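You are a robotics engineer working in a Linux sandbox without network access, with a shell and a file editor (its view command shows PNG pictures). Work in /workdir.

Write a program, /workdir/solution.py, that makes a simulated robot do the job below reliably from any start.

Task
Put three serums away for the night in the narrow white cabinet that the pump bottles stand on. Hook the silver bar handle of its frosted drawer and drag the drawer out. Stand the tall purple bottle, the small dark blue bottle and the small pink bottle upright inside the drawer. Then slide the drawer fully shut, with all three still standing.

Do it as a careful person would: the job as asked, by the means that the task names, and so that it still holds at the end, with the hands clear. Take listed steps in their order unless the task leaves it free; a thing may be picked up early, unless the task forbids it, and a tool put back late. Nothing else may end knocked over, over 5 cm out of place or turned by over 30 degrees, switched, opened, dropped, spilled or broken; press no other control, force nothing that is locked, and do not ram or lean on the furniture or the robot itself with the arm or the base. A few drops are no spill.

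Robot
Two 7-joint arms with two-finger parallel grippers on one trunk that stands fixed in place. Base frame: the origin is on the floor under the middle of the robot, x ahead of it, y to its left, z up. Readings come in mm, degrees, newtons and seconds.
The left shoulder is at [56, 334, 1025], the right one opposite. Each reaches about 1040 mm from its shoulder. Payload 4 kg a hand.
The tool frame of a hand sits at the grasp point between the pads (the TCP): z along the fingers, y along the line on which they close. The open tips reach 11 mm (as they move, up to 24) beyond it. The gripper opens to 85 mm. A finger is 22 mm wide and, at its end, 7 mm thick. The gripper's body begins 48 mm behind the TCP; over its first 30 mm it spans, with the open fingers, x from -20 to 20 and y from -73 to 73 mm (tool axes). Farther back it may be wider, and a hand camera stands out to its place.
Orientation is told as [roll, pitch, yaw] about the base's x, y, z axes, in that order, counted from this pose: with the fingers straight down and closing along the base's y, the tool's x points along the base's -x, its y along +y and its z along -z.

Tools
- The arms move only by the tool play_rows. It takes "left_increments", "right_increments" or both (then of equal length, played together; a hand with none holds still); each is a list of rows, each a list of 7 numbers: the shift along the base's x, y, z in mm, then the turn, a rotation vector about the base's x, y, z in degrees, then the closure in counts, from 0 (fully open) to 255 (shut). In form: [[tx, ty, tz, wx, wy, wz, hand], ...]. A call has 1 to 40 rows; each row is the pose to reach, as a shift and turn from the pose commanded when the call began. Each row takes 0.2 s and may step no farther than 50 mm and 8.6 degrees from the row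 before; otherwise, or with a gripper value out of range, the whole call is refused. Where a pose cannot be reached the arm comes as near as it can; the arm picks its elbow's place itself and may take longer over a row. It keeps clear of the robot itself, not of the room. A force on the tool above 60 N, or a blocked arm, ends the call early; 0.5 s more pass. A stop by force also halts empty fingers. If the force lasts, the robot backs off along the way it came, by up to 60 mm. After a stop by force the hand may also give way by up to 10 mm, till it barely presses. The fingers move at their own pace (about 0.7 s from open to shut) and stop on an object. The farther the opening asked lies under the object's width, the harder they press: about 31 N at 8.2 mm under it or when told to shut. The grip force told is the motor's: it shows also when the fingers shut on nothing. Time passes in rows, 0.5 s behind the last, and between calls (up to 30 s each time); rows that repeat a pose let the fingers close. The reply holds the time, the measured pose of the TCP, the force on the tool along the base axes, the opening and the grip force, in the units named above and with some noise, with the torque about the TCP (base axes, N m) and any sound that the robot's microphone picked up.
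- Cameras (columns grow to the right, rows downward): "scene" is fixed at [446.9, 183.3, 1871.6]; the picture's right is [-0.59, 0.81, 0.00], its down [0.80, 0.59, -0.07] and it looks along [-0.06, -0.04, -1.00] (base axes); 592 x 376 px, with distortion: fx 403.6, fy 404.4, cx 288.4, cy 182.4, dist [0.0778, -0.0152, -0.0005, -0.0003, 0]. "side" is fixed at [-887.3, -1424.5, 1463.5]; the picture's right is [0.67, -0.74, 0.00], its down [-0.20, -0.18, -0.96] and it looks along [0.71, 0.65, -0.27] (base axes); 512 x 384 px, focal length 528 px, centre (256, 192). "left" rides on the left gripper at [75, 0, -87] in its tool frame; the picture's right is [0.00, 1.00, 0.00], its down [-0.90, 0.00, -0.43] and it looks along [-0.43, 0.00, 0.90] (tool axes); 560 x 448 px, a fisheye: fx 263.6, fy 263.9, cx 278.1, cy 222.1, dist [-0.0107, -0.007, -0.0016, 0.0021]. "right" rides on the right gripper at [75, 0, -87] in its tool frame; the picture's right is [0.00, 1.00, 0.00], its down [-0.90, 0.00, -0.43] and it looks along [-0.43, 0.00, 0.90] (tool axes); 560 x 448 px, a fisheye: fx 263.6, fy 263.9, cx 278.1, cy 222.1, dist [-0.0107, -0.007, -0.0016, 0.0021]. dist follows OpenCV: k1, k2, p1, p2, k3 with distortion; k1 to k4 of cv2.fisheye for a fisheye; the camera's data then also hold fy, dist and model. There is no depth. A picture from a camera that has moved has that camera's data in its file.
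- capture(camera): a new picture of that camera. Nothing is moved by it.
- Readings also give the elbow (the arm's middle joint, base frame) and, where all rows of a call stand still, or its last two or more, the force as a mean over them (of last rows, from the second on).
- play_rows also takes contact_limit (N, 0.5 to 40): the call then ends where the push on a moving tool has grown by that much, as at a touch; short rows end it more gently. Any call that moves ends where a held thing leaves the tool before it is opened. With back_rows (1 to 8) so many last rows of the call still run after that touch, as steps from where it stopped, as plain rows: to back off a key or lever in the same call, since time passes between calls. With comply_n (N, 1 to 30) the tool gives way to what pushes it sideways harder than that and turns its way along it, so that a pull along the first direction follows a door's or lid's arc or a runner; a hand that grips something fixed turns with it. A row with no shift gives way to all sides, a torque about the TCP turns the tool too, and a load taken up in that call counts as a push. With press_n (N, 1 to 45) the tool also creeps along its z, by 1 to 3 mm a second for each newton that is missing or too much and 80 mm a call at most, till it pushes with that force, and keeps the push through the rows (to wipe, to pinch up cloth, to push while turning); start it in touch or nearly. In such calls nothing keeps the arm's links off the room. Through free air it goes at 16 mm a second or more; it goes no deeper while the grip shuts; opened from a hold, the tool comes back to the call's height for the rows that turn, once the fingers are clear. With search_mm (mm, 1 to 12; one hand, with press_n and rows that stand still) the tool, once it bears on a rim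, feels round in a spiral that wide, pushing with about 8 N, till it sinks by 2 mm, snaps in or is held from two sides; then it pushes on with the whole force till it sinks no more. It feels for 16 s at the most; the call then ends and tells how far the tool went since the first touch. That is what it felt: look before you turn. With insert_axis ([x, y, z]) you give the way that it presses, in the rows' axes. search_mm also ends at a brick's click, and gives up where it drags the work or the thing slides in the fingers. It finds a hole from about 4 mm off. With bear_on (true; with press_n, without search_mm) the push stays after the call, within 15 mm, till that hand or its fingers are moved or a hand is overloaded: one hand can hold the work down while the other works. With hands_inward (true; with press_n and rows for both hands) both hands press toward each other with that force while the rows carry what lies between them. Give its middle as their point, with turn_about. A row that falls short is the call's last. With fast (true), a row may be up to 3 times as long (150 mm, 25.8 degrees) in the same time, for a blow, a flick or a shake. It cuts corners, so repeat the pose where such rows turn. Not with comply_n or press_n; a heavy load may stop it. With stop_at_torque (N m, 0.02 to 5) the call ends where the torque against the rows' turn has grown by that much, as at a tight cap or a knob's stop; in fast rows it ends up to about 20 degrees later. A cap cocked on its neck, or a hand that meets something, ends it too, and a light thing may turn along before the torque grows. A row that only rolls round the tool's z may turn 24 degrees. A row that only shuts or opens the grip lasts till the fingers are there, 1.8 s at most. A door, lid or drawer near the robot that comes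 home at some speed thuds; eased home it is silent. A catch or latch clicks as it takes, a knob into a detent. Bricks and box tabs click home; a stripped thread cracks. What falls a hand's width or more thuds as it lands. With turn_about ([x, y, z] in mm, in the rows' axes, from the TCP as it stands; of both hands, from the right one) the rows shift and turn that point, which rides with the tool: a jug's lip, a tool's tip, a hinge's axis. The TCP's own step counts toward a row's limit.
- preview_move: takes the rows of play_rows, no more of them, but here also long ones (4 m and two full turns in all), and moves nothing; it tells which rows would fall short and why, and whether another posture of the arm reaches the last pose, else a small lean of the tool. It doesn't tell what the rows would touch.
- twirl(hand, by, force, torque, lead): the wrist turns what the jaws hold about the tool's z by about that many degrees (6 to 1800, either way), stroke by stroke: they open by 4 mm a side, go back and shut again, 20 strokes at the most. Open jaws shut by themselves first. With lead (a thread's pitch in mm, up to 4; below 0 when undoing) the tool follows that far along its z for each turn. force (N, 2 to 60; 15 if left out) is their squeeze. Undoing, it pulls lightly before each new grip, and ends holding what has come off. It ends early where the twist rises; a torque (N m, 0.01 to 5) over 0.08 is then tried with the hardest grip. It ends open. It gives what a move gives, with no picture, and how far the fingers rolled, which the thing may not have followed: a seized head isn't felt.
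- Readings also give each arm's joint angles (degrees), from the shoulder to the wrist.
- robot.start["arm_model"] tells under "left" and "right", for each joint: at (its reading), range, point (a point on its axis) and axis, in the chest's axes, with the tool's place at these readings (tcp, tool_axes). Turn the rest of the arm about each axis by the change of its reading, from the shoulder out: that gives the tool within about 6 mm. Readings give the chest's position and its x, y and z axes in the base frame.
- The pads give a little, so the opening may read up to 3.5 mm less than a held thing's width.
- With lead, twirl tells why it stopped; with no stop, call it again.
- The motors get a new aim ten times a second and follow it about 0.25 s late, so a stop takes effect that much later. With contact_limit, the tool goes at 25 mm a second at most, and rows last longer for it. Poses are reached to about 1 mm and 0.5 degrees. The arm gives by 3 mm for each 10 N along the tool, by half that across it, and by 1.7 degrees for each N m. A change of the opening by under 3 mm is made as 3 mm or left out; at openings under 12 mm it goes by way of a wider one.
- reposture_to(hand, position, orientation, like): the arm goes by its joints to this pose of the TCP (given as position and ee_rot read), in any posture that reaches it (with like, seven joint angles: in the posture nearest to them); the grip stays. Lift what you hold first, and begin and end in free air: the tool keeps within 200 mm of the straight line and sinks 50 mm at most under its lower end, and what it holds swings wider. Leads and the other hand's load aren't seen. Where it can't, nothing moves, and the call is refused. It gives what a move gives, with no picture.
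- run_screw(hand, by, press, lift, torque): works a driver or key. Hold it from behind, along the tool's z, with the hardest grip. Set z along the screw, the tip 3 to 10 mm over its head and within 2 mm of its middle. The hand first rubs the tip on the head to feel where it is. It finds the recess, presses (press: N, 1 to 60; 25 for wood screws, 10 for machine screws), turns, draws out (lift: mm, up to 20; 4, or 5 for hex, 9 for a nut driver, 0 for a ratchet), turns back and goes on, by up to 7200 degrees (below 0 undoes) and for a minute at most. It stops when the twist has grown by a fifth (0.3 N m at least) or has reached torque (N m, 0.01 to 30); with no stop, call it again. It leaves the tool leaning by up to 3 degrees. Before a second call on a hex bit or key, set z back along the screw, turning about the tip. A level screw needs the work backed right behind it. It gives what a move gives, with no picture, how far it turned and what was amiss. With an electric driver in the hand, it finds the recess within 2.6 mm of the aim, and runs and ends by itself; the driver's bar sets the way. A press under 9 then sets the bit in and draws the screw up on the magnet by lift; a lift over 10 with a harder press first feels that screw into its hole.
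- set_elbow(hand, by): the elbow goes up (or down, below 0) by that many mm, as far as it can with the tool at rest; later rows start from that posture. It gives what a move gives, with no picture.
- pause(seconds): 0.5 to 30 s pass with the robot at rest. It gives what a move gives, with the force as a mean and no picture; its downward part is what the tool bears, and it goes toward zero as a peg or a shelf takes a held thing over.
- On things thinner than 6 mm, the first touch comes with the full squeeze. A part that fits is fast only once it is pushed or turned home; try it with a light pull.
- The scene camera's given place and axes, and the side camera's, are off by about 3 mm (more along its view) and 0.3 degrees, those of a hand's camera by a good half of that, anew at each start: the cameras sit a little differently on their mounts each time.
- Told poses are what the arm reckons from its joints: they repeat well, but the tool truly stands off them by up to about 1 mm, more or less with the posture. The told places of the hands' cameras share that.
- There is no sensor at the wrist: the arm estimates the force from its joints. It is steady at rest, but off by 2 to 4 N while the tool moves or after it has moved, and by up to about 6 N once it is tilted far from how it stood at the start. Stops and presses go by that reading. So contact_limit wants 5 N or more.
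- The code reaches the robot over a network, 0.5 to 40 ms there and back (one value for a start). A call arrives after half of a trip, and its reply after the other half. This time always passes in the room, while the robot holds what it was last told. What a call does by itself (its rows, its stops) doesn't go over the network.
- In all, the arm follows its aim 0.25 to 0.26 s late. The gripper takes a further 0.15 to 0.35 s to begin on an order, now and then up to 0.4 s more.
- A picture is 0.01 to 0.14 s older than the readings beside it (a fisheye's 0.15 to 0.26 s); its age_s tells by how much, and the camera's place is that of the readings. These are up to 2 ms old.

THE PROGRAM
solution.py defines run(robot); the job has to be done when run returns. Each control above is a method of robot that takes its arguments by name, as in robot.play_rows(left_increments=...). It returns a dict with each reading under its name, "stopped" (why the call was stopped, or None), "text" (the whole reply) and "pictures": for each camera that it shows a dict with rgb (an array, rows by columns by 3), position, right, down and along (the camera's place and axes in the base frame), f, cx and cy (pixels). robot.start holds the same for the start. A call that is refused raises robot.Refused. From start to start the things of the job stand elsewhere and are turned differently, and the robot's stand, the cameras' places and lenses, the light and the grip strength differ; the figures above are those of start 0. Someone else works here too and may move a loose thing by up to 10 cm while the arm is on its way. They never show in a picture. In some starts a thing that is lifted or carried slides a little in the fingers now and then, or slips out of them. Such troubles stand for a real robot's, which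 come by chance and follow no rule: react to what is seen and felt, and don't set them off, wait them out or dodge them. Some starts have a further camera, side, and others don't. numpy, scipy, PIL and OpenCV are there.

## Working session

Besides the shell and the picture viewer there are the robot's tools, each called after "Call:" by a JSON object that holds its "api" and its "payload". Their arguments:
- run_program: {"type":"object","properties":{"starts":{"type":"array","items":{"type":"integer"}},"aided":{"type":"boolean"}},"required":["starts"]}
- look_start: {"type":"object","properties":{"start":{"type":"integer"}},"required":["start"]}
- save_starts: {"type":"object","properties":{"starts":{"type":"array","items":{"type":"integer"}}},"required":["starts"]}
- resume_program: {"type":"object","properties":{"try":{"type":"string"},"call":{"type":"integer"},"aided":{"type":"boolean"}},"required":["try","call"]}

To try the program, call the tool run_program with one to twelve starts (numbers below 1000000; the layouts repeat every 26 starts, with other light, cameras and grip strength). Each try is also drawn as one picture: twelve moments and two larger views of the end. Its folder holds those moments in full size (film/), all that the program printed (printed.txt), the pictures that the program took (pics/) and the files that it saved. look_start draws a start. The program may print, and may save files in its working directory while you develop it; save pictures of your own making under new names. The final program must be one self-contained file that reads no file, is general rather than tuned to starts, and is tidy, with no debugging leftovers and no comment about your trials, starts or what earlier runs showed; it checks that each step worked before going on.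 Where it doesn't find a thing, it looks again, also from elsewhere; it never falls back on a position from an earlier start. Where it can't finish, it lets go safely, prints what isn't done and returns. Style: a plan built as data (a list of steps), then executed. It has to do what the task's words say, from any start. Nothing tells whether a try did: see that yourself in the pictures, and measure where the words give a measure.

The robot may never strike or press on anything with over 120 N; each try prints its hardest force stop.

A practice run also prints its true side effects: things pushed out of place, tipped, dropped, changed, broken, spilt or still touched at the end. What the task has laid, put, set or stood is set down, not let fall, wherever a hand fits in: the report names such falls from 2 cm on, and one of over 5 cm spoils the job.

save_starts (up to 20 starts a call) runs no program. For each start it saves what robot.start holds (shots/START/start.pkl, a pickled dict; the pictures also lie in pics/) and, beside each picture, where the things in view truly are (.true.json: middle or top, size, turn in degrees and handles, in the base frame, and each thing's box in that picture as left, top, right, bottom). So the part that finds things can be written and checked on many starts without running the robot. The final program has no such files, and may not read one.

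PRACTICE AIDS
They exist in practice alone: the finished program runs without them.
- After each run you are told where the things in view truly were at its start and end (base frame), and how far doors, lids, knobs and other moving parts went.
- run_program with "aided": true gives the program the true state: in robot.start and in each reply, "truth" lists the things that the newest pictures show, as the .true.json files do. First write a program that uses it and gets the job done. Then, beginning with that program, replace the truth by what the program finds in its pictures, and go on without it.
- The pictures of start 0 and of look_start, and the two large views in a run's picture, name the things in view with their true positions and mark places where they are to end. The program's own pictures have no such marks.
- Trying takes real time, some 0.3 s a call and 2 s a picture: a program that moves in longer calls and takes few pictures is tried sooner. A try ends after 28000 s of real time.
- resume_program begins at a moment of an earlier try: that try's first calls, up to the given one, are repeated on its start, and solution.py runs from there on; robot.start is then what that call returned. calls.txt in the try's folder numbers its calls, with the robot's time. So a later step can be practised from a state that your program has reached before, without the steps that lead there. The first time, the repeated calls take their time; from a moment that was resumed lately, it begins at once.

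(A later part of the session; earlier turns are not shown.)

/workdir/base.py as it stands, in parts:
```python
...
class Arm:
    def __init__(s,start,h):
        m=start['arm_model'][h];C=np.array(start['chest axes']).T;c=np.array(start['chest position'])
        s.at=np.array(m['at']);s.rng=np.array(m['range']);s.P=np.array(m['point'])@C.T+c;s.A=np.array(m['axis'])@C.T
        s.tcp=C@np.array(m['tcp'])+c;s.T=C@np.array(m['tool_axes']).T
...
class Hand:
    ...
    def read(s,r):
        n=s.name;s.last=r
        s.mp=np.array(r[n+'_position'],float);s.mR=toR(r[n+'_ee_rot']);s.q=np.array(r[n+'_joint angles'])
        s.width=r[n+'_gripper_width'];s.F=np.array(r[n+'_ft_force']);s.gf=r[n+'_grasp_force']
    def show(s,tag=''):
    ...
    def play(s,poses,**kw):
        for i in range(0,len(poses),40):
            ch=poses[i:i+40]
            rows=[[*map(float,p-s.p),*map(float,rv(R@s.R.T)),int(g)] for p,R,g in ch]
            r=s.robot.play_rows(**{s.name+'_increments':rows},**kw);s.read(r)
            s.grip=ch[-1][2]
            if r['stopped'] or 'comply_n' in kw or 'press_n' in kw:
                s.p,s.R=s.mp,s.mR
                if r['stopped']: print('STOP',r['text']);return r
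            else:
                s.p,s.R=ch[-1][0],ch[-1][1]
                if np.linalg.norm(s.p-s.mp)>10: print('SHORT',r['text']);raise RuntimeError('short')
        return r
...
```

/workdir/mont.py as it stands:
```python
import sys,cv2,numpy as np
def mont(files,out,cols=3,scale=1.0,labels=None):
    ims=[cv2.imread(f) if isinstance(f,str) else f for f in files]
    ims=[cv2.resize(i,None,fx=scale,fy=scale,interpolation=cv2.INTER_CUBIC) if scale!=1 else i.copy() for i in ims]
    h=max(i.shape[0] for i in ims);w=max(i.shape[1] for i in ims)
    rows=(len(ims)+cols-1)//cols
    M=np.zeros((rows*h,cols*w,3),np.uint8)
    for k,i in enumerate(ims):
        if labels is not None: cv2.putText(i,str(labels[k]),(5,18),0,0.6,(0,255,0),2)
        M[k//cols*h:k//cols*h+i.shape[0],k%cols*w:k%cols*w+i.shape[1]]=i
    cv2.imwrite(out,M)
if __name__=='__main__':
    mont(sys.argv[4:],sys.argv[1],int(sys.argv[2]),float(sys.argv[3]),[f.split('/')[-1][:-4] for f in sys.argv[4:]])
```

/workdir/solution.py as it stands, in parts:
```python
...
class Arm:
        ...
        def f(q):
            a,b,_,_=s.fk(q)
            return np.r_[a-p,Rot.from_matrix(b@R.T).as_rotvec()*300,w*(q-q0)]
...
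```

```bash
cd /workdir; mkdir -p src; cat > src/10_geom.py <<'E'
"""Put the purple, the dark blue and the pink serum upright into the cabinet's drawer.

Lengths are in mm and angles in degrees. Places are told in the cabinet's frame unless
said otherwise: its origin is on the floor under the middle of the shut drawer's bar,
x points into the cabinet, y to the left and z up.
"""
from collections import namedtuple

import cv2
import numpy as np
from scipy import ndimage
from scipy.optimize import least_squares
from scipy.spatial.transform import Rotation

UP = np.array([0.0, 0.0, 1.0])

# The furniture's build, as boxes of (x range, y range, z range).
TOP_Z, FLOOR_Z, BAR_Z, BAR_WIDTH, TRAVEL = 900.0, 603.0, 655.0, 12.0, 330.0
CABINET = ((13, 500), (-178, 178), (0, TOP_Z))
DRAWER = (
    ((-6, 26), (-131, 131), (649, 661)),      # bar
    ((25, 33), (-143, 143), (590, 856)),      # frosted front
    ((33, 47), (-135, 135), (590, 702)),      # the tray's front wall
    ((40, 400), (127, 135), (590, 702)),      # left wall
    ((40, 400), (-135, -127), (590, 702)),    # right wall
    ((239, 400), (-118, 118), (590, 785)),    # cartons in the back
    ((40, 400), (-127, 127), (590, FLOOR_Z)),  # floor
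)
# Places in the drawer, as seen when it is shut, in the order in which they are filled.
SLOTS = ((102, -85), (170, -55), (104, -22), (140, 40), (105, 95))

# A bottle's build: radius, and the heights of the collar's edges and of the cap's top.
Build = namedtuple("Build", "radius shoulder neck height")
SERUMS = {
    "purple": Build(18.5, 110, 127, 175),
    "dark blue": Build(15.0, 68, 84, 116),
    "pink": Build(15.0, 75, 91, 123),
}
Pose = namedtuple("Pose", "position axes")


class Trouble(Exception):
    """A step could not be done."""


# ---------------------------------------------------------------- geometry

def unit(vector):
    return vector / np.linalg.norm(vector, axis=-1, keepdims=True)


def turn(vector):
    """The matrix of a rotation vector."""
    return Rotation.from_rotvec(vector, degrees=True).as_matrix()


def turn_between(start, end):
    return Rotation.from_matrix(end @ start.T).as_rotvec(degrees=True)


def aim(yaw, pitch):
    """Tool axes that point along yaw and down by pitch, with the camera on top."""
    return turn(UP * yaw) @ turn([0, pitch, 0]) @ np.array([[0, 0, 1], [0, -1, 0], [1, 0, 0]])


def shifted(pose, shift):
    return Pose(pose.position + shift, pose.axes)


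def blend(start, end, share):
    spin = turn(share * turn_between(start.axes, end.axes))
    return Pose(start.position + share * (end.position - start.position), spin @ start.axes)


def steps_between(start, end, step, angle):
    return int(np.ceil(max(np.linalg.norm(end.position - start.position) / step,
                           np.linalg.norm(turn_between(start.axes, end.axes)) / angle, 1)))


class Frame:
    """A level frame that stands at (x, y) of the base frame, turned by yaw."""

    def __init__(self, x=0.0, y=0.0, yaw=0.0):
        self.place = np.array([x, y, yaw], float)
        self.origin = np.array([x, y, 0.0])
        self.axes = turn(UP * yaw)

    def to_base(self, points):
        return self.origin + np.asarray(points, float) @ self.axes.T

    def from_base(self, points):
        return (np.asarray(points, float) - self.origin) @ self.axes


class Bottle:
    """A bottle with its foot's middle and its axis; name is None for those that stay."""

    def __init__(self, name, build, foot, axis=UP):
        self.name, self.build = name, build
        self.foot, self.axis = np.array(foot, float), np.array(axis, float)

    def at(self, height):
        return self.foot + height * self.axis

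    @property
    def upright(self):
        return self.axis[2] > 0.9

    @property
    def in_drawer(self):
        return self.foot[2] < TOP_Z - 100
E
cat > src/20_space.py <<'E'


# ---------------------------------------------------------------- clearance

def box_points(*ranges, step=9):
    lines = [np.linspace(low, high, int(np.ceil((high - low) / step)) + 1) for low, high in ranges]
    points = np.stack(np.meshgrid(*lines, indexing="ij"), -1)
    skin = np.ones(points.shape[:3], bool)
    skin[1:-1, 1:-1, 1:-1] = False
    return points[skin]


def tube_points(heights, radii):
    angles = np.radians(np.arange(0, 360, 15))
    return np.vstack([np.c_[r * np.cos(angles), r * np.sin(angles), np.full(len(angles), z)]
                      for z, r in np.broadcast(heights, radii)])


def hand_points(opening):
    """Points on the skin of the gripper, its cameras and the wrist, in the tool frame."""
    half = opening / 2
    finger = [box_points((-11, 11), (half, half + 8), (0, 22)),
              box_points((-11, 11), (half, half + 14), (-18, 0))]
    for back in range(20, 95, 8):
        outer = np.interp(back, [20, 25, 78, 95], [half + 22, half + 27, max(65, half + 31), 60])
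        finger.append(box_points((-19, 19), (half + 4 if back < 48 else 0, outer), (-back, -back)))
    finger = np.vstack(finger)
    backs = np.arange(95, 360, 12)
    return np.vstack([finger, finger * [1, -1, 1],
                      tube_points(-backs, np.interp(backs, [240, 300], [38, 48])),
                      box_points((-54, -33), (-17, 17), (-122, -85)),
                      box_points((38, 98), (-14, 14), (-118, -85)),
                      box_points((36, 80), (-45, 45), (-164, -143))])


def held_points(bottle, grasp):
    """Points on the skin of a bottle, in the tool frame of the hand that holds it."""
    side = unit(np.cross(bottle.axis, grasp.axes[:, 0] + 0.1 * grasp.axes[:, 1]))
    axes = np.array([side, np.cross(bottle.axis, side), bottle.axis])
    skin = tube_points(np.linspace(0, bottle.build.height, 12), bottle.build.radius) @ axes
    return (bottle.foot + skin - grasp.position) @ grasp.axes


class Space:
    """The cabinet with its drawer slid out, and bottles, as things to keep clear of."""

    def __init__(self, slide, bottles):
        self.boxes = np.array((CABINET,) + DRAWER, float)
        self.boxes[1:, 0] -= slide
        posts = [(1e4, 1e4, 0, 0)]
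        for bottle in bottles:
            radius, height = bottle.build.radius, bottle.build.height
            if bottle.upright:
                posts.append((*bottle.foot[:2], radius, bottle.foot[2] + height))
            else:
                posts += [(*bottle.at(h)[:2], radius, bottle.foot[2] + radius)
                          for h in np.linspace(radius / 2, height - radius / 2, 8)]
        self.posts = np.array(posts, float)

    def gap(self, points, pose, floors=True):
        """The least distance of tool points at a pose; without floors, only to walls and bottles."""
        points = (pose.position + points @ pose.axes.T)[:, None]
        boxes = self.boxes if floors else self.boxes[1:-1]
        out = np.maximum(np.maximum(boxes[..., 0] - points, points - boxes[..., 1]), 0)
        aside = np.linalg.norm(points[..., :2] - self.posts[:, :2], axis=-1) - self.posts[:, 2]
        over = points[..., 2] - self.posts[:, 3]
        return min(np.sqrt((out ** 2).sum(-1).min()),
                   np.hypot(np.maximum(aside, 0), np.maximum(over, 0)).min())

    def gap_along(self, points, poses, floors=True):
        gaps = []
        for start, end in zip(poses, poses[1:]):
            count = steps_between(start, end, 15, 5)
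            gaps += [self.gap(points, blend(start, end, k / count), floors) for k in range(count + 1)]
        return min(gaps)
E
cat > src/30_hand.py <<'E'


# ---------------------------------------------------------------- arms

class Hand:
    """One arm, moved by poses that are told in a frame."""

    FINGERS_DOWN = np.diag([-1.0, 1.0, -1.0])
    EASY_POSTURE = [-40, 35, -55, 110, -20, -40, -20]
    WRIST_BACK, REACH = 309.5, 718.0

    def __init__(self, robot, side):
        self.robot, self.side, self.frame = robot, side, Frame()
        chest = np.array(robot.start["chest position"])
        joint = robot.start["arm_model"][side]["point"][1]
        self.base_shoulder = chest + np.array(joint) @ np.array(robot.start["chest axes"])
        self.reply = robot.start
        self.closure = self.closure_for(self.opening)

    def read(self, name):
        return np.array(self.reply[f"{self.side}_{name}"], float)

    @property
    def pose(self):
        spin = Rotation.from_euler("xyz", self.read("ee_rot"), degrees=True).as_matrix()
        return Pose(self.frame.from_base(self.read("position")),
                    self.frame.axes.T @ spin @ self.FINGERS_DOWN)

    @property
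    def opening(self):
        return float(self.read("gripper_width"))

    @property
    def force(self):
        return self.read("ft_force") @ self.frame.axes

    @property
    def shoulder(self):
        return self.frame.from_base(self.base_shoulder)

    @staticmethod
    def closure_for(opening):
        return int(round(np.interp(opening, [0, 23.4, 34.8, 58.8, 85], [255, 185, 150, 80, 0])))

    def stretch(self, pose):
        """The distance from the shoulder to the wrist at a pose."""
        return np.linalg.norm(pose.position - self.WRIST_BACK * pose.axes[:, 2] - self.shoulder)

    def rows(self, poses):
        here, axes = self.pose, self.frame.axes
        return {f"{self.side}_increments": [
            [*(axes @ (pose.position - here.position)).tolist(),
             *(axes @ turn_between(here.axes, pose.axes)).tolist(), self.closure] for pose in poses]}

    def can_follow(self, poses):
        if max(self.stretch(pose) for pose in poses) > self.REACH + 4:
            return False
        try:
            reply = self.robot.preview_move(**self.rows(poses))
        except self.robot.Refused:
            return False
        return "would fall short" not in reply["text"]

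    def move(self, goal, speed=170, **options):
        """Go straight to goal, easing in and out; tell whether the hand got there."""
        start = self.pose
        count = steps_between(start, goal, speed / 5, min(speed / 20, 7.5))
        if "contact_limit" in options:
            pace = np.ones(count)
        else:
            pace = np.convolve(np.ones(count), np.ones(3))
        poses = [blend(start, goal, share) for share in np.cumsum(pace) / pace.sum()] + [goal]
        for first in range(0, len(poses), 40):
            part = poses[first:first + 40]
            self.reply = self.robot.play_rows(**self.rows(part), **options)
            if self.reply["stopped"]:
                return False
        miss = self.pose.position - goal.position
        return bool("comply_n" in options or np.linalg.norm(miss) < 8
                    and np.linalg.norm(turn_between(self.pose.axes, goal.axes)) < 4)

    def go(self, *poses, **options):
        for pose in poses:
            if not self.move(pose, **options):
                raise Trouble(f"the {self.side} hand did not get to its place: "
                              f"{self.reply['stopped'] or 'out of reach'}")

    def grip(self, opening):
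        self.closure = self.closure_for(opening)
        self.reply = self.robot.play_rows(**self.rows([self.pose] * 3))

    def unwind(self, position, axes):
        """Swing through free air to a pose of the base frame, in an easy posture."""
        angles = Rotation.from_matrix(axes @ self.FINGERS_DOWN).as_euler("xyz", degrees=True)
        self.reply = self.robot.reposture_to(hand=self.side, position=list(map(float, position)),
                                             orientation=angles.tolist(), like=self.EASY_POSTURE)
E
python3 - <<'E'
exec(open('/workdir/src/10_geom.py').read())
import sys;sys.path.insert(0,'/workdir')
import base
print(np.abs(aim(30,25)-base.aim(30,25)).max())
E
grep -h -r "fall short" runs/*/printed.txt | head -5 | cut -c1-600
```

```text
1.1102230246251565e-16
{'stopped': None, 'text': 'left hand would fall short: row 2 (row 2: the arm is stretched; short by 55.0 mm and 0.0 degrees; no clear posture reaches the last pose from here)', 'left hand would fall short': 'row 2 (row 2: the arm is stretched; short by 55.0 mm and 0.0 degrees; no clear posture reaches the last pose from here)', 'truth': [{'name': 'serum cabinet drawer', 'centre': [935.0, 207.0, 647.0], 'handles': [[795.0, 67.0, 655.0]], 'moves': 'slides', 'axis': [-0.71, -0.71, 0.0], 'now': 0.0, 'shut_open': [0.0, 330.0]}, {'name': 'serum bottle', 'centre': [768.0, 238.0, 982.0], 'size': [37.0
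```

```bash
cd /workdir; cat > src/50_plan.py <<'E'


# ---------------------------------------------------------------- choosing grasps and ways

Move = namedtuple("Move", "gap opening hover grasp carry place")
FINGER_PLAY = 8      # room between each open finger and the bottle
PAD_LEAD = 6         # the bottle sits this far beyond the TCP, in the middle of the pads


def heading(pose):
    return unit(pose.axes[:, 2] * [1, 1, 0])


def side_grasp(foot, build, yaw, pitch):
    """The pose that holds a standing bottle just under its cap."""
    axes = aim(yaw, pitch)
    return Pose(foot + UP * (build.shoulder + 1) - PAD_LEAD * axes[:, 2], axes)


def best_place(hand, space, build, feet, pitch, yaws):
    """The roomiest way to stand a bottle at one of feet, which come in order of preference."""
    skin = hand_points(2 * (build.radius + FINGER_PLAY))
    best = (-np.inf, 0, None)
    for cost, foot in feet:
        around = space.gap(tube_points([20, build.height], build.radius), Pose(foot, np.eye(3)), False)
        for yaw in yaws:
            pose = side_grasp(foot, build, yaw, pitch)
            if min(around, 17) - cost > best[0] and 330 < hand.stretch(pose) < hand.REACH:
                gap = min(around, space.gap(skin, pose))
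                merit = min(gap, 17) - cost - 0.02 * abs(yaw - np.mean(yaws))
                best = max(best, (merit, gap, pose), key=lambda choice: choice[0])
    return best[1:]


def side_grasps(hand, space, bottle, pitch):
    """Grasps of a standing bottle at one pitch, as (cost, gap, pose)."""
    skin = hand_points(2 * (bottle.build.radius + FINGER_PLAY))
    toward = bottle.foot - hand.shoulder
    natural = np.degrees(np.arctan2(toward[1], toward[0]))
    for swing in range(-60, 61, 4):
        pose = side_grasp(bottle.foot, bottle.build, natural + swing, pitch)
        stretch = hand.stretch(shifted(pose, 20 * UP))
        if 340 < stretch < hand.REACH:
            cost = 0.04 * abs(swing) + 0.08 * max(stretch - 680, 0) + 0.15 * abs(pitch - 36)
            yield cost, space.gap(skin, pose), pose


def way_down(hand, space, bottle, grasp, opening, gap):
    """A pose clear above the bottle from which the open hand comes straight to the grasp."""
    rise = bottle.at(bottle.build.height)[2] - grasp.position[2] + 45
    for back in (0, 30, 60, 100, 150):
        hover = shifted(grasp, UP * rise - back * heading(grasp))
        if hand.stretch(hover) < hand.REACH and \
                space.gap_along(hand_points(opening), [hover, grasp]) > min(gap, 12) - 2:
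            return hover
    return None


def way_across(hand, space, bottle, grasp, place, gap):
    """The lowest roomy way that carries a bottle from grasp to above place."""
    skin, load = hand_points(2 * bottle.build.radius), held_points(bottle, grasp)
    best = (-np.inf, None)
    for rise in (45, 95, 150, 210):
        for back in (0, 50, 110, 190):
            away = shifted(grasp, UP * rise - back * heading(grasp))
            over = Pose(np.r_[place.position[:2], max(away.position[2], place.position[2] + rise)],
                        place.axes)
            way = [shifted(grasp, 20 * UP), away, over]
            if max(hand.stretch(pose) for pose in way) > hand.REACH:
                continue
            near, far = (min(space.gap_along(skin, part), space.gap_along(load, part, False))
                         for part in (way[:2], way[1:]))
            merit = min(near - min(gap, 14), far - 20, 0) - 0.01 * rise - 0.002 * back
            if min(near, far) > 3 and merit > best[0]:
                best = (merit, way)
        if best[0] > -0.01 * rise - 1:
            break
    return best[1]


def plan_move(hand, space, bottle, feet, yaws):
    """The roomiest way for a hand to take a standing bottle and stand it at one of feet."""
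    choices = []
    for pitch in (40, 35, 30, 25, 20):
        grasps = [choice for choice in side_grasps(hand, space, bottle, pitch) if choice[1] > 3]
        if grasps:
            room, place = best_place(hand, space, bottle.build, feet, pitch, yaws)
            if room > 5:
                choices += [(min(gap, 24) + min(room, 14) - cost, gap, room, grasp, place)
                            for cost, gap, grasp in grasps]
    opening = 2 * (bottle.build.radius + FINGER_PLAY)
    for _, gap, room, grasp, place in sorted(choices, key=lambda choice: -choice[0])[:8]:
        hover = way_down(hand, space, bottle, grasp, opening, gap)
        carry = hover and way_across(hand, space, bottle, grasp, place, gap)
        if carry and hand.can_follow([hover, grasp, *carry, place]):
            return Move(min(gap, room), opening, hover, grasp, carry, place)
    return None


def way_to(hand, space, goal):
    """Poses that take the empty hand to goal, over whatever stands between."""
    start, skin = hand.pose, hand_points(85)
    need = min(space.gap(skin, start) - 2, space.gap(skin, goal) - 2, 25)
    for level in (0, 1060, 1120, 1180, 1240):
        lifted = [Pose(np.r_[pose.position[:2], level], pose.axes)
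                  for pose in (start, goal) if pose.position[2] < level]
        way = lifted + [goal] if goal.position[2] < level else lifted[:1] + [goal]
        if space.gap_along(skin, [start] + way) >= need and hand.can_follow(way):
            return way
    return None
E
cat > src/dev_job.py <<'E'


import pickle
np.set_printoptions(precision=1, suppress=True, linewidth=200)
KIND = {164: "purple", 109: "dark blue", 116: "pink"}
def run(robot):
    log = [dict(robot.start, tag='start')]
    try:
        job(robot, log)
    finally:
        pickle.dump(log, open('log.pkl', 'wb'))

def job(robot, log):
    L, R = Hand(robot, 'left'), Hand(robot, 'right')
    bar = [t for t in robot.start['truth'] if 'handles' in t][0]['handles'][0]
    frame = Frame(bar[0], bar[1], 45)
    known, others = {}, []
    def digest(r, tag):
        for t in r['truth']:
            if 'bottle' in t['name'] and 'cap' not in t['name']:
                p = frame.from_base(t['centre']); n = KIND.get(int(t['size'][2]))
                foot = np.r_[p[:2], t['foot_top_z'][0]]
                if n:
                    if n in known and (np.linalg.norm(known[n].foot - foot) > 3 or t['tilt'] > 1) and not held[0] == n:
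                        print('  MOVED', tag, n, known[n].foot, '->', foot, t['tilt'])
                    known[n] = Bottle(n, SERUMS[n], foot); known[n].t = t
                elif all(np.linalg.norm(o.foot - foot) > 12 for o in others):
                    others.append(Bottle(None, Build(t['size'][0] / 2, 0, 0, t['size'][2] + (11 if t['size'][0] > 33 else 7)), foot))
    held = [None]
    def cap(c, tag):
        r = robot.capture(camera=c); r['tag'] = tag; H = L if c != 'right' else R
        r['pose'] = tuple(H.pose); r['opening'] = H.opening; r['q'] = H.read('joint angles'); log.append(r); digest(r, tag); return r
    digest(robot.start, 'start')
    for H, p, y in ((L, [580, 380, 1200], -20), (R, [600, -270, 1200], 25)):
        q = H.pose.position
        H.go(Pose(np.array([q[0], np.sign(q[1]) * max(abs(q[1]), 250), 1250]), H.pose.axes))
        H.unwind(p, aim(y, 25)); H.frame = frame; cap(H.side, 'home')
    cap('scene', 'home')
    P = lambda a, b, z, y, p: Pose(np.array([a, b, z], float), aim(y, p))
    L.go(P(50, 150, 1190, -65, 35)); cap('left', 'L2')
    L.go(P(-20, 280, 1200, -65, 30))
    R.go(P(-90, 70, 1140, -15, 18)); cap('right', 'R2')
    R.go(P(-100, -130, 1130, 10, 15)); cap('right', 'R1')
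    R.go(P(-130, -20, 1000, 0, 18), P(-130, 0, 750, 0, 20)); cap('right', 'front')
    G = aim(0, 50) @ turn([0, 0, 90]); B0 = np.array([0, 0, BAR_Z])
    R.closure = 185
    R.go(Pose(B0 - 130 * G[:, 2], G), Pose(B0 - 60 * G[:, 2], G)); cap('right', 'hook')
    ok = R.move(Pose(B0 - 10 * G[:, 2], G), speed=25, contact_limit=8)
    R.grip(0); x0 = R.pose.position
    ok = R.move(shifted(R.pose, [-320, 0, 0]), speed=90, comply_n=8)
    slide = x0[0] - R.pose.position[0]
    print('pulled', ok, R.pose.position - x0, turn_between(G, R.pose.axes), R.opening, R.force, R.read('joint angles'))
    cap('right', 'pulled')
    left = list(SERUMS); tries = 0
    while left and tries < 7:
        tries += 1
        k = 3 - len(left)
        feet = [(4 * abs(i - k) + 0.1 * np.hypot(da, db), np.array([a + da - slide, b + db, FLOOR_Z])) for i, (a, b) in enumerate(SLOTS) for da in (0, -10, 10) for db in (0, -10, 10)]
        feet.sort(key=lambda f: f[0])
        space_for = lambda n: Space(slide, others + [b for m, b in known.items() if m != n])
        plans = []
        for n in left:
            if known[n].t['tilt'] > 20: print('lying', n, known[n].t); continue
            m = plan_move(L, space_for(n), known[n], feet, range(-122, -57, 8))
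            if m: plans.append((m.gap, n, m))
            if m and m.gap >= 8: plans = plans[-1:]; break
        if not plans: print('no plan'); return
        _, n, m = max(plans, key=lambda x: x[0]); foot = known[n].foot.copy()
        z = m.grasp.axes[:, 2]
        print(n, foot, 'gap %.0f yaw %.0f pitch %.0f' % (m.gap, np.degrees(np.arctan2(z[1], z[0])), -np.degrees(np.arcsin(z[2]))), 'lift', m.carry[1].position - m.grasp.position, 'place', m.place.position + [slide, 0, 0])
        look = shifted(m.hover, -80 * heading(m.hover) + 10 * UP)
        L.closure = L.closure_for(m.opening)
        L.go(*way_to(L, space_for(None), look)); cap('left', 'look ' + n); cap('scene', 'look ' + n)
        if np.linalg.norm(known[n].foot - foot) > 3: continue
        L.go(m.hover); cap('left', 'hover ' + n)
        if np.linalg.norm(known[n].foot - foot) > 3: continue
        ok = L.move(m.grasp, speed=25, contact_limit=7); cap('left', 'around ' + n)
        if not ok or np.linalg.norm(known[n].foot - foot) > 3: print('descent', ok, L.reply['stopped']); L.go(m.hover); continue
        L.grip(0); held[0] = n; cap('left', 'gripped ' + n); out = f'  w {L.opening}'
        def state():
            t = known[n].t; d = (frame.from_base(t['centre']) - L.pose.position)
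            return f" | w{L.opening} d{np.round([d @ heading(L.pose), d[2]])} t{t['tilt']}"
        ok = True
        for i, pose in enumerate(m.carry + [shifted(m.place, 35 * UP)]):
            ok = L.move(pose, speed=110); cap('left', f'carry{i} ' + n); out += state()
            if not ok: break
        print(out)
        if not ok:
            print('  LOST', i, L.reply['stopped'], L.pose.position, known[n].t); held[0] = None
            robot.pause(seconds=2); cap('scene', 'lost'); L.grip(m.opening); L.go(shifted(L.pose, 80 * UP - 60 * heading(L.pose))); cap('left', 'lost'); print('  now', known[n].t)
            continue
        F0 = L.force
        ok = L.move(shifted(m.place, -8 * UP), speed=15, contact_limit=6); cap('left', 'down ' + n)
        print('  down', ok, L.pose.position - m.place.position, L.force - F0, state(), 'q', L.read('joint angles'))
        L.grip(m.opening); cap('left', 'open ' + n); held[0] = None
        L.go(shifted(L.pose, 110 * UP), speed=80); cap('left', 'up ' + n)
        L.go(Pose(np.r_[m.place.position[:2] + [0, 90], 900], m.place.axes)); cap('left', 'check ' + n); cap('scene', 'check ' + n)
        L.go(shifted(L.pose, 130 * UP))
        left.remove(n)
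    L.go(shifted(L.pose, [0, 200, 100])); cap('left', 'end')
    ok = R.move(Pose(x0 - [12, 0, 0], G), speed=60, comply_n=8); F0 = R.force
    ok2 = R.move(shifted(R.pose, [20, 0, 0]), speed=12, contact_limit=15)
    print('shut', ok, ok2, R.pose.position - x0, R.force - F0, R.reply['text'][-200:] if 'sound' in R.reply['text'] else '')
    R.grip(23.4); R.go(Pose(B0 - 60 * G[:, 2], G), speed=60); cap('right', 'shut'); R.go(Pose(B0 - 130 * G[:, 2], G), P(-130, 0, 750, 0, 20)); cap('right', 'shut front')
E
cat src/10_geom.py src/20_space.py src/30_hand.py src/50_plan.py src/dev_job.py > solution.py; python3 -c "import solution"
```

```text
(no output)
```

Call:
{"api": "run_program", "payload": {"starts": [0,1], "aided": true}}

```text
start 0: the program ran to its end; ended at 174 s after 121 calls; force stops 0; side effects: none; picture: runs/011_start0/film.png
truly, at the start (base frame, mm): serum cabinet drawer middle [829.0, 172.0, 647.0], slid to 0.0 (shut 0.0, open 330.0); serum bottle middle [661.0, 151.0, 982.0], turned 42.0 degrees; serum bottle middle [706.0, 114.0, 955.0], turned -135.0 degrees; serum bottle middle [868.0, -8.0, 958.0], turned -64.0 degrees
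truly, at the end (base frame, mm): serum cabinet drawer middle [829.0, 172.0, 647.0], slid to 0.0 (shut 0.0, open 330.0); serum bottle middle [822.0, 43.0, 685.0], turned 12.0 degrees; serum bottle middle [849.0, 114.0, 658.0], turned -145.0 degrees; serum bottle middle [778.0, 90.0, 661.0], turned -110.0 degrees; serum bottle cap middle [822.0, 43.0, 754.0], turned 12.0 degrees; serum bottle cap middle [849.0, 114.0, 703.0], turned -145.0 degrees; serum bottle middle [745.0, 209.0, 959.0], turned -55.0 degrees; hydra serum box middle [852.0, 238.0, 693.0], turned -47.0 degrees; calm serum box middle [895.0, 195.0, 693.0], turned -43.0 degrees; firming serum box middle [809.0, 279.0, 693.0], turned -42.0 degrees; daily toner box middle [936.0, 151.0, 693.0], turned -46.0 degrees; serum bottle middle [833.0, 190.0, 966.0], turned -41.0 degrees; serum bottle middle [804.0, 237.0, 965.0], turned -57.0 degrees; serum bottle middle [894.0, 126.0, 986.0], turned -42.0 degrees; serum bottle middle [742.0, 288.0, 963.0], turned -53.0 degrees
truly, parts that move: serum cabinet drawer slides from 0 (shut) to 330 (open) mm: 0 at the start, 0 to 320.3 on the way, 0 at the end; backrest release lever turns from 0 (shut) to 25 (open) degrees: -0 at the start, -0 to -0 on the way, -0 at the end
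pulled True [-320.     0.6    0.1] [-1.4 -0.8 -1.3] 11.5 [ 2.6  2.1 -0.9] [-41.   89.8 -49.8 137.3 -11.7 -52.3   4.7]
purple [ 64.3 103.9 900. ] gap 18 yaw -74 pitch 35 lift [-13.9  48.   45. ] place [103.4 -80.3 717.4]
  w 34.9 | w34.9 d[  5. -32.] t0 | w34.9 d[  5. -33.] t0 | w34.9 d[  5. -36.] t2 | w34.9 d[  5. -36.] t1
  down False [-0.1 -0.1  4.9] [-0.9  1.2  2.1]  | w34.9 d[  5. -36.] t1 q [  0.7  91.2 -66.3  90.5 150.7  28.6 -74.7]
dark blue [ 70.  46. 900.] gap 18 yaw -64 pitch 35 lift [ 0.  0. 45.] place [168.6 -50.3 675.4]
  w 29.6 | w29.6 d[  5. -18.] t0 | w29.6 d[  5. -18.] t0 | w29.6 d[  5. -18.] t0 | w29.6 d[  5. -19.] t0
  down False [ 0.8 -1.1  1. ] [-0.6  0.9  1.8]  | w29.6 d[  5. -18.] t0 q [  13.3   86.1  -48.6   95.8  158.1   59.8 -122.2]
pink [  98.3 -154.9  900. ] gap 15 yaw -68 pitch 35 lift [ 0.  0. 45.] place [106.  -17.5 682.4]
  w 29.2 | w29.2 d[  5. -22.] t0 | w29.2 d[  5. -22.] t0 | w29.2 d[  4. -22.] t0 | w29.2 d[  5. -22.] t0
  down False [-0.1 -0.7  0.3] [-0.7  1.8  1.4]  | w29.2 d[  4. -22.] t0 q [ -9.3 101.6 -71.2  96.9 148.   27.4 -54. ]
shut True False [ 0.6  0.1 -0.3] [-7.1  0.8 -0.7] 
  MOVED shut purple [-219.2  -86.3  603. ] -> [101.8 -86.3 603. ] 0
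  MOVED shut dark blue [-149.2  -54.4  603. ] -> [171.1 -55.2 603. ] 0
  MOVED shut pink [-216.4  -22.6  603. ] -> [103.9 -21.9 603. ] 0

start 1: the program ran to its end; ended at 179 s after 121 calls; force stops 0; side effects: none; picture: runs/011_start1/film.png
truly, at the start (base frame, mm): serum cabinet drawer middle [829.0, 172.0, 647.0], slid to 0.0 (shut 0.0, open 330.0); serum bottle middle [672.0, 165.0, 982.0], turned 176.0 degrees; serum bottle middle [793.0, 129.0, 955.0], turned -135.0 degrees; serum bottle middle [789.0, 69.0, 958.0], turned 48.0 degrees; serum bottle cap middle [672.0, 165.0, 1051.0], turned 176.0 degrees
truly, at the end (base frame, mm): serum cabinet drawer middle [829.0, 172.0, 647.0], slid to -0.0 (shut 0.0, open 330.0); serum bottle middle [824.0, 47.0, 685.0], turned 131.0 degrees; serum bottle middle [842.0, 122.0, 658.0], turned -143.0 degrees; serum bottle middle [780.0, 106.0, 661.0], turned 16.0 degrees; serum bottle cap middle [824.0, 47.0, 754.0], turned 131.0 degrees; serum bottle cap middle [842.0, 122.0, 703.0], turned -143.0 degrees; hydra serum box middle [852.0, 238.0, 693.0], turned -47.0 degrees; calm serum box middle [895.0, 195.0, 693.0], turned -43.0 degrees; daily toner box middle [936.0, 151.0, 693.0], turned -46.0 degrees; firming serum box middle [809.0, 279.0, 693.0], turned -42.0 degrees; serum bottle middle [832.0, 223.0, 959.0], turned -55.0 degrees
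truly, parts that move: serum cabinet drawer slides from 0 (shut) to 330 (open) mm: 0 at the start, 0 to 321.2 on the way, -0 at the end; backrest release lever turns from 0 (shut) to 25 (open) degrees: -0 at the start, -0 to -0 on the way, -0 at the end
pulled True [-320.2   -0.2    0.2] [-0.2  0.2  0.1] 11.5 [ 4.7 -0.6  2.2] [-41.8  88.6 -50.8 135.8 -14.9 -47.9   7.1]
purple [ 82.  106.1 900. ] gap 18 yaw -61 pitch 35 lift [ 0.  0. 45.] place [103.4 -80.3 717.4]
  w 35.2 | w35.2 d[  5. -33.] t0 | w35.2 d[  4. -33.] t0 | w35.2 d[  4. -34.] t0 | w35.2 d[  4. -33.] t1
  down False [ 0.7 -0.6  1.2] [ 0.4 -0.8  0.5]  | w35.2 d[  4. -34.] t0 q [ 36.2  67.    2.4  92.   37.5 -38.1 -17.6]
dark blue [142.1  -4.9 900. ] gap 11 yaw -65 pitch 35 lift [-21.3  45.2  45. ] place [168.6 -40.3 675.4]
  w 29.4 | w29.4 d[  5. -20.] t0 | w29.4 d[  4. -20.] t0 | w29.4 d[  5. -19.] t0 | w29.4 d[  5. -20.] t0
  down False [ 0.1 -0.9  1.6] [-1.9  0.1  0.4]  | w29.4 d[  5. -19.] t0 q [  21.6   78.   -33.2   98.1  157.7   55.6 -139.8]
pink [ 96.9 -44.5 900. ] gap 15 yaw -65 pitch 40 lift [ 0.  0. 45.] place [114.6  -7.4 682.9]
  w 29.4 | w29.4 d[  4. -22.] t0 | w29.4 d[  4. -23.] t1 | w29.4 d[  5. -23.] t0 | w29.4 d[  4. -22.] t0
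  down False [ 0.5 -0.5  0.2] [-0.1  1.2  4.1]  | w29.4 d[  4. -22.] t0 q [   2.7   85.9  -54.3  103.6  161.9   42.  -101.7]
shut True False [ 0.7  0.6 -1.2] [-15.3  -0.4  -0.1] 
  MOVED shut purple [-215.7  -85.6  603. ] -> [106.1 -84.9 603. ] 0
  MOVED shut dark blue [-149.2  -44.5  603. ] -> [171.8 -44.5 603. ] 0
  MOVED shut pink [-204.4  -12.   603. ] -> [116.7 -12.  603. ] 0
```

```bash
cd /workdir; cat > show.py <<'E'
import sys,pickle,re
from mont import mont
log=pickle.load(open(sys.argv[1]+'/log.pkl','rb'));pat=sys.argv[2];cols=int(sys.argv[3]) if len(sys.argv)>3 else 4;sc=float(sys.argv[4]) if len(sys.argv)>4 else 0.8
ims=[];lab=[]
for i,r in enumerate(log):
    for k,c in r.get('pictures',{}).items():
        t=f"{i} {r['tag']} {k}"
        if re.search(pat,t): ims.append(c['rgb'][:,:,::-1].copy());lab.append(t)
print(lab);mont(ims,'tmp/m.png',cols,sc,lab)
E
python3 show.py runs/011_start1 'blue'
```

```text
['24 look dark blue left', '25 look dark blue scene', '26 hover dark blue left', '27 around dark blue left', '28 gripped dark blue left', '29 carry0 dark blue left', '30 carry1 dark blue left', '31 carry2 dark blue left', '32 carry3 dark blue left', '33 down dark blue left', '34 open dark blue left', '35 up dark blue left', '36 check dark blue left', '37 check dark blue scene']
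```

View /workdir/tmp/m.png

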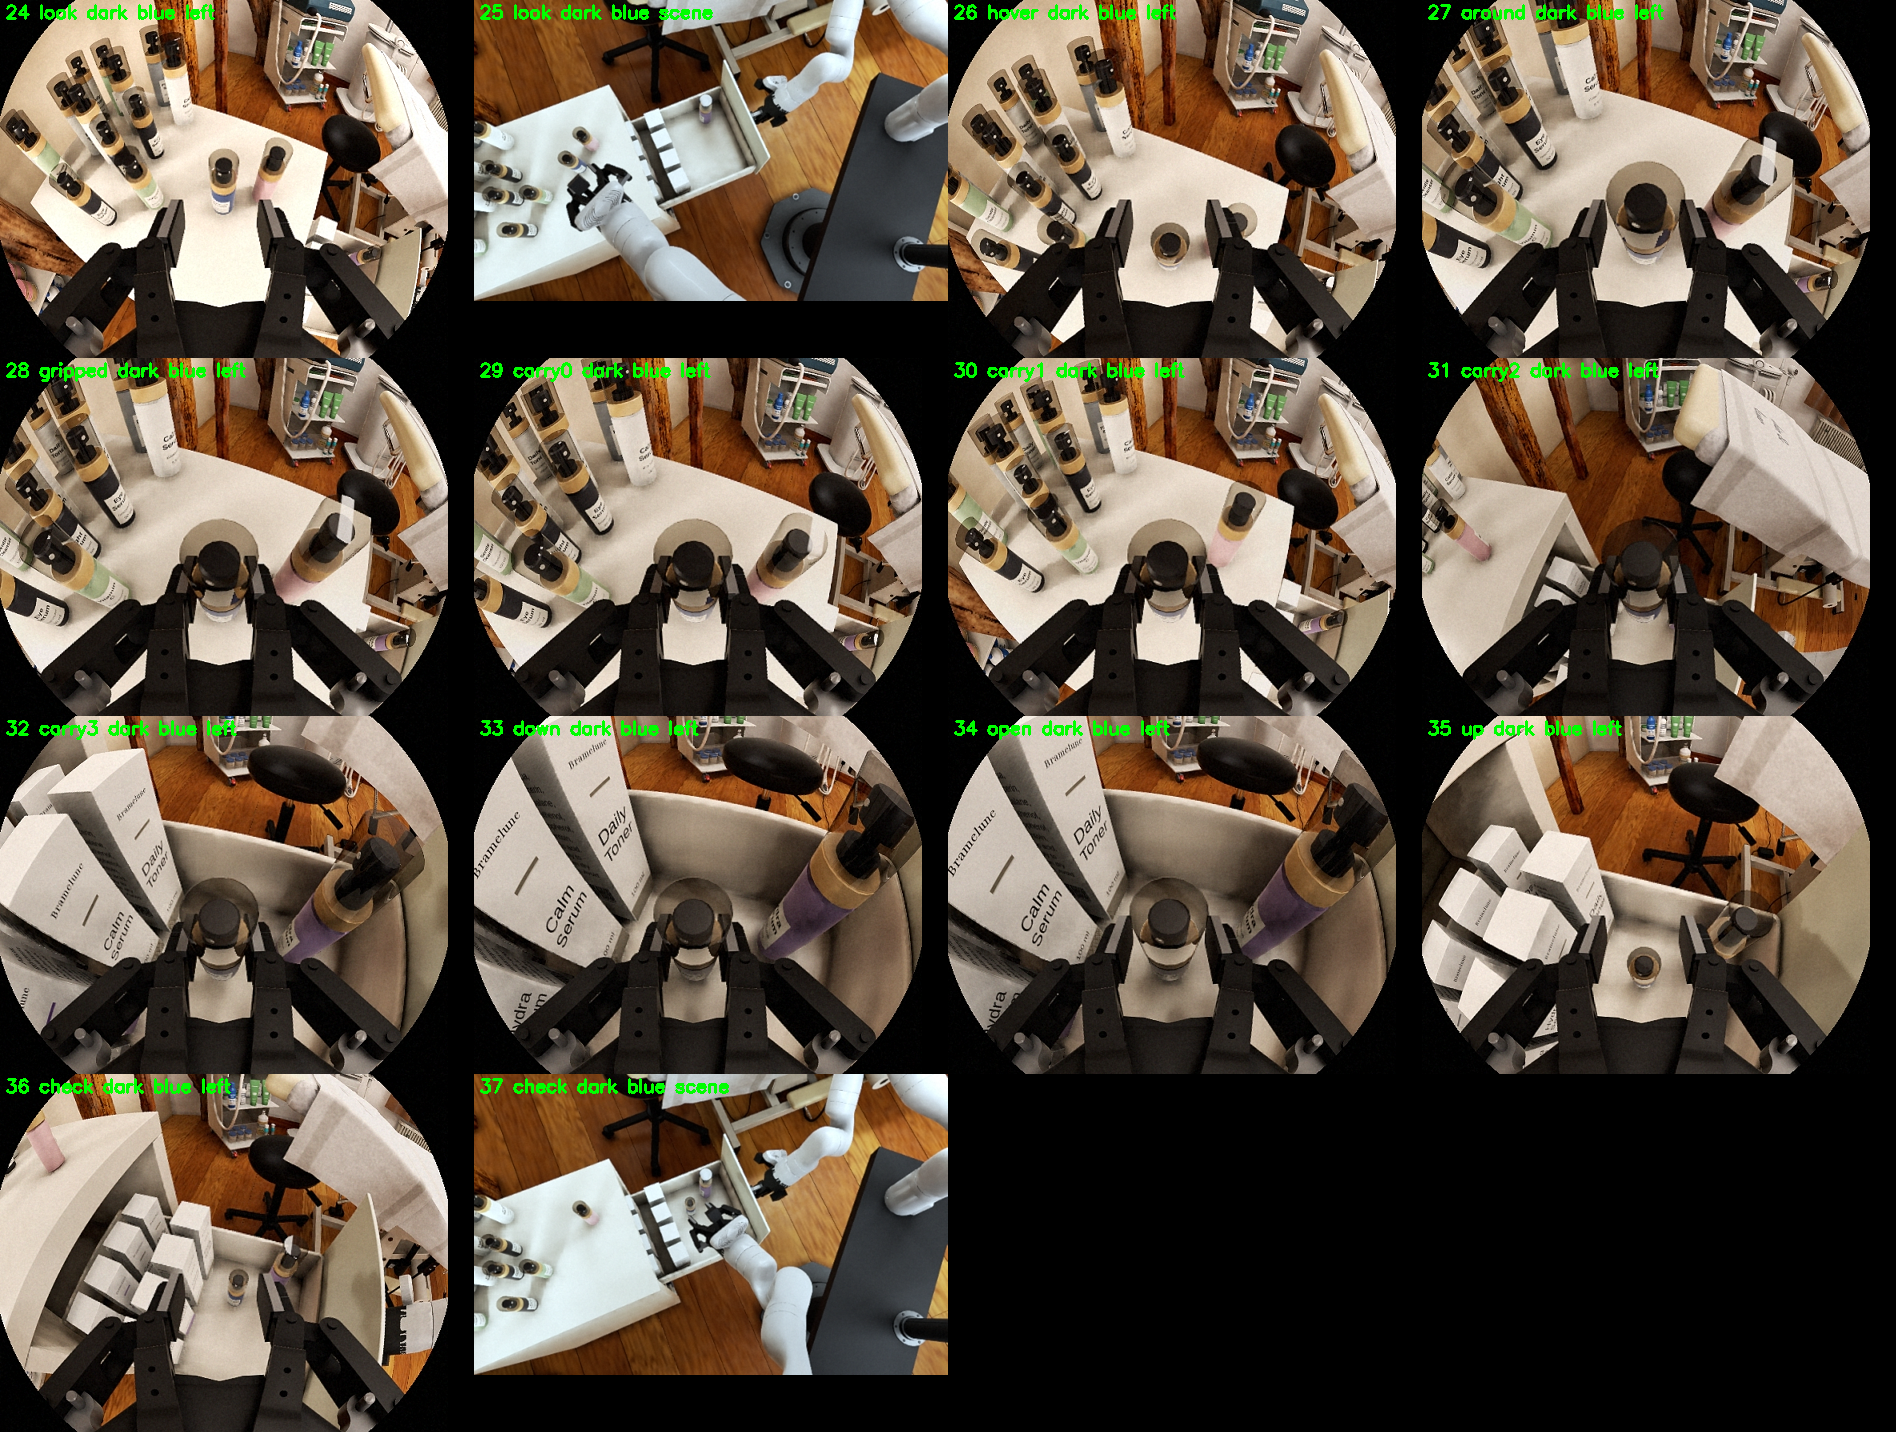

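```bash
cd /workdir; python3 - <<'E'
s=open('src/dev_job.py').read()
s=s.replace("and not held[0] == n:","and not held[0] == n and not tag.startswith('shut'):")
s=s.replace("def run(robot):","""import builtins
OUT = []
def print(*a):
    OUT.append(' '.join(str(x) for x in a))
    if any(k in OUT[-1] for k in ('MOVED', 'LOST', 'no plan', 'descent', 'lying', 'now')): builtins.print(OUT[-1][:260])
def run(robot):""").replace("pickle.dump(log, open('log.pkl', 'wb'))","pickle.dump(log, open('log.pkl', 'wb')); open('out.txt', 'w').write('\\n'.join(OUT) + '\\n')")
open('src/dev_job.py','w').write(s)
E
cat src/10_geom.py src/20_space.py src/30_hand.py src/50_plan.py src/dev_job.py > solution.py; python3 -c "import solution"
```

```text
(no output)
```

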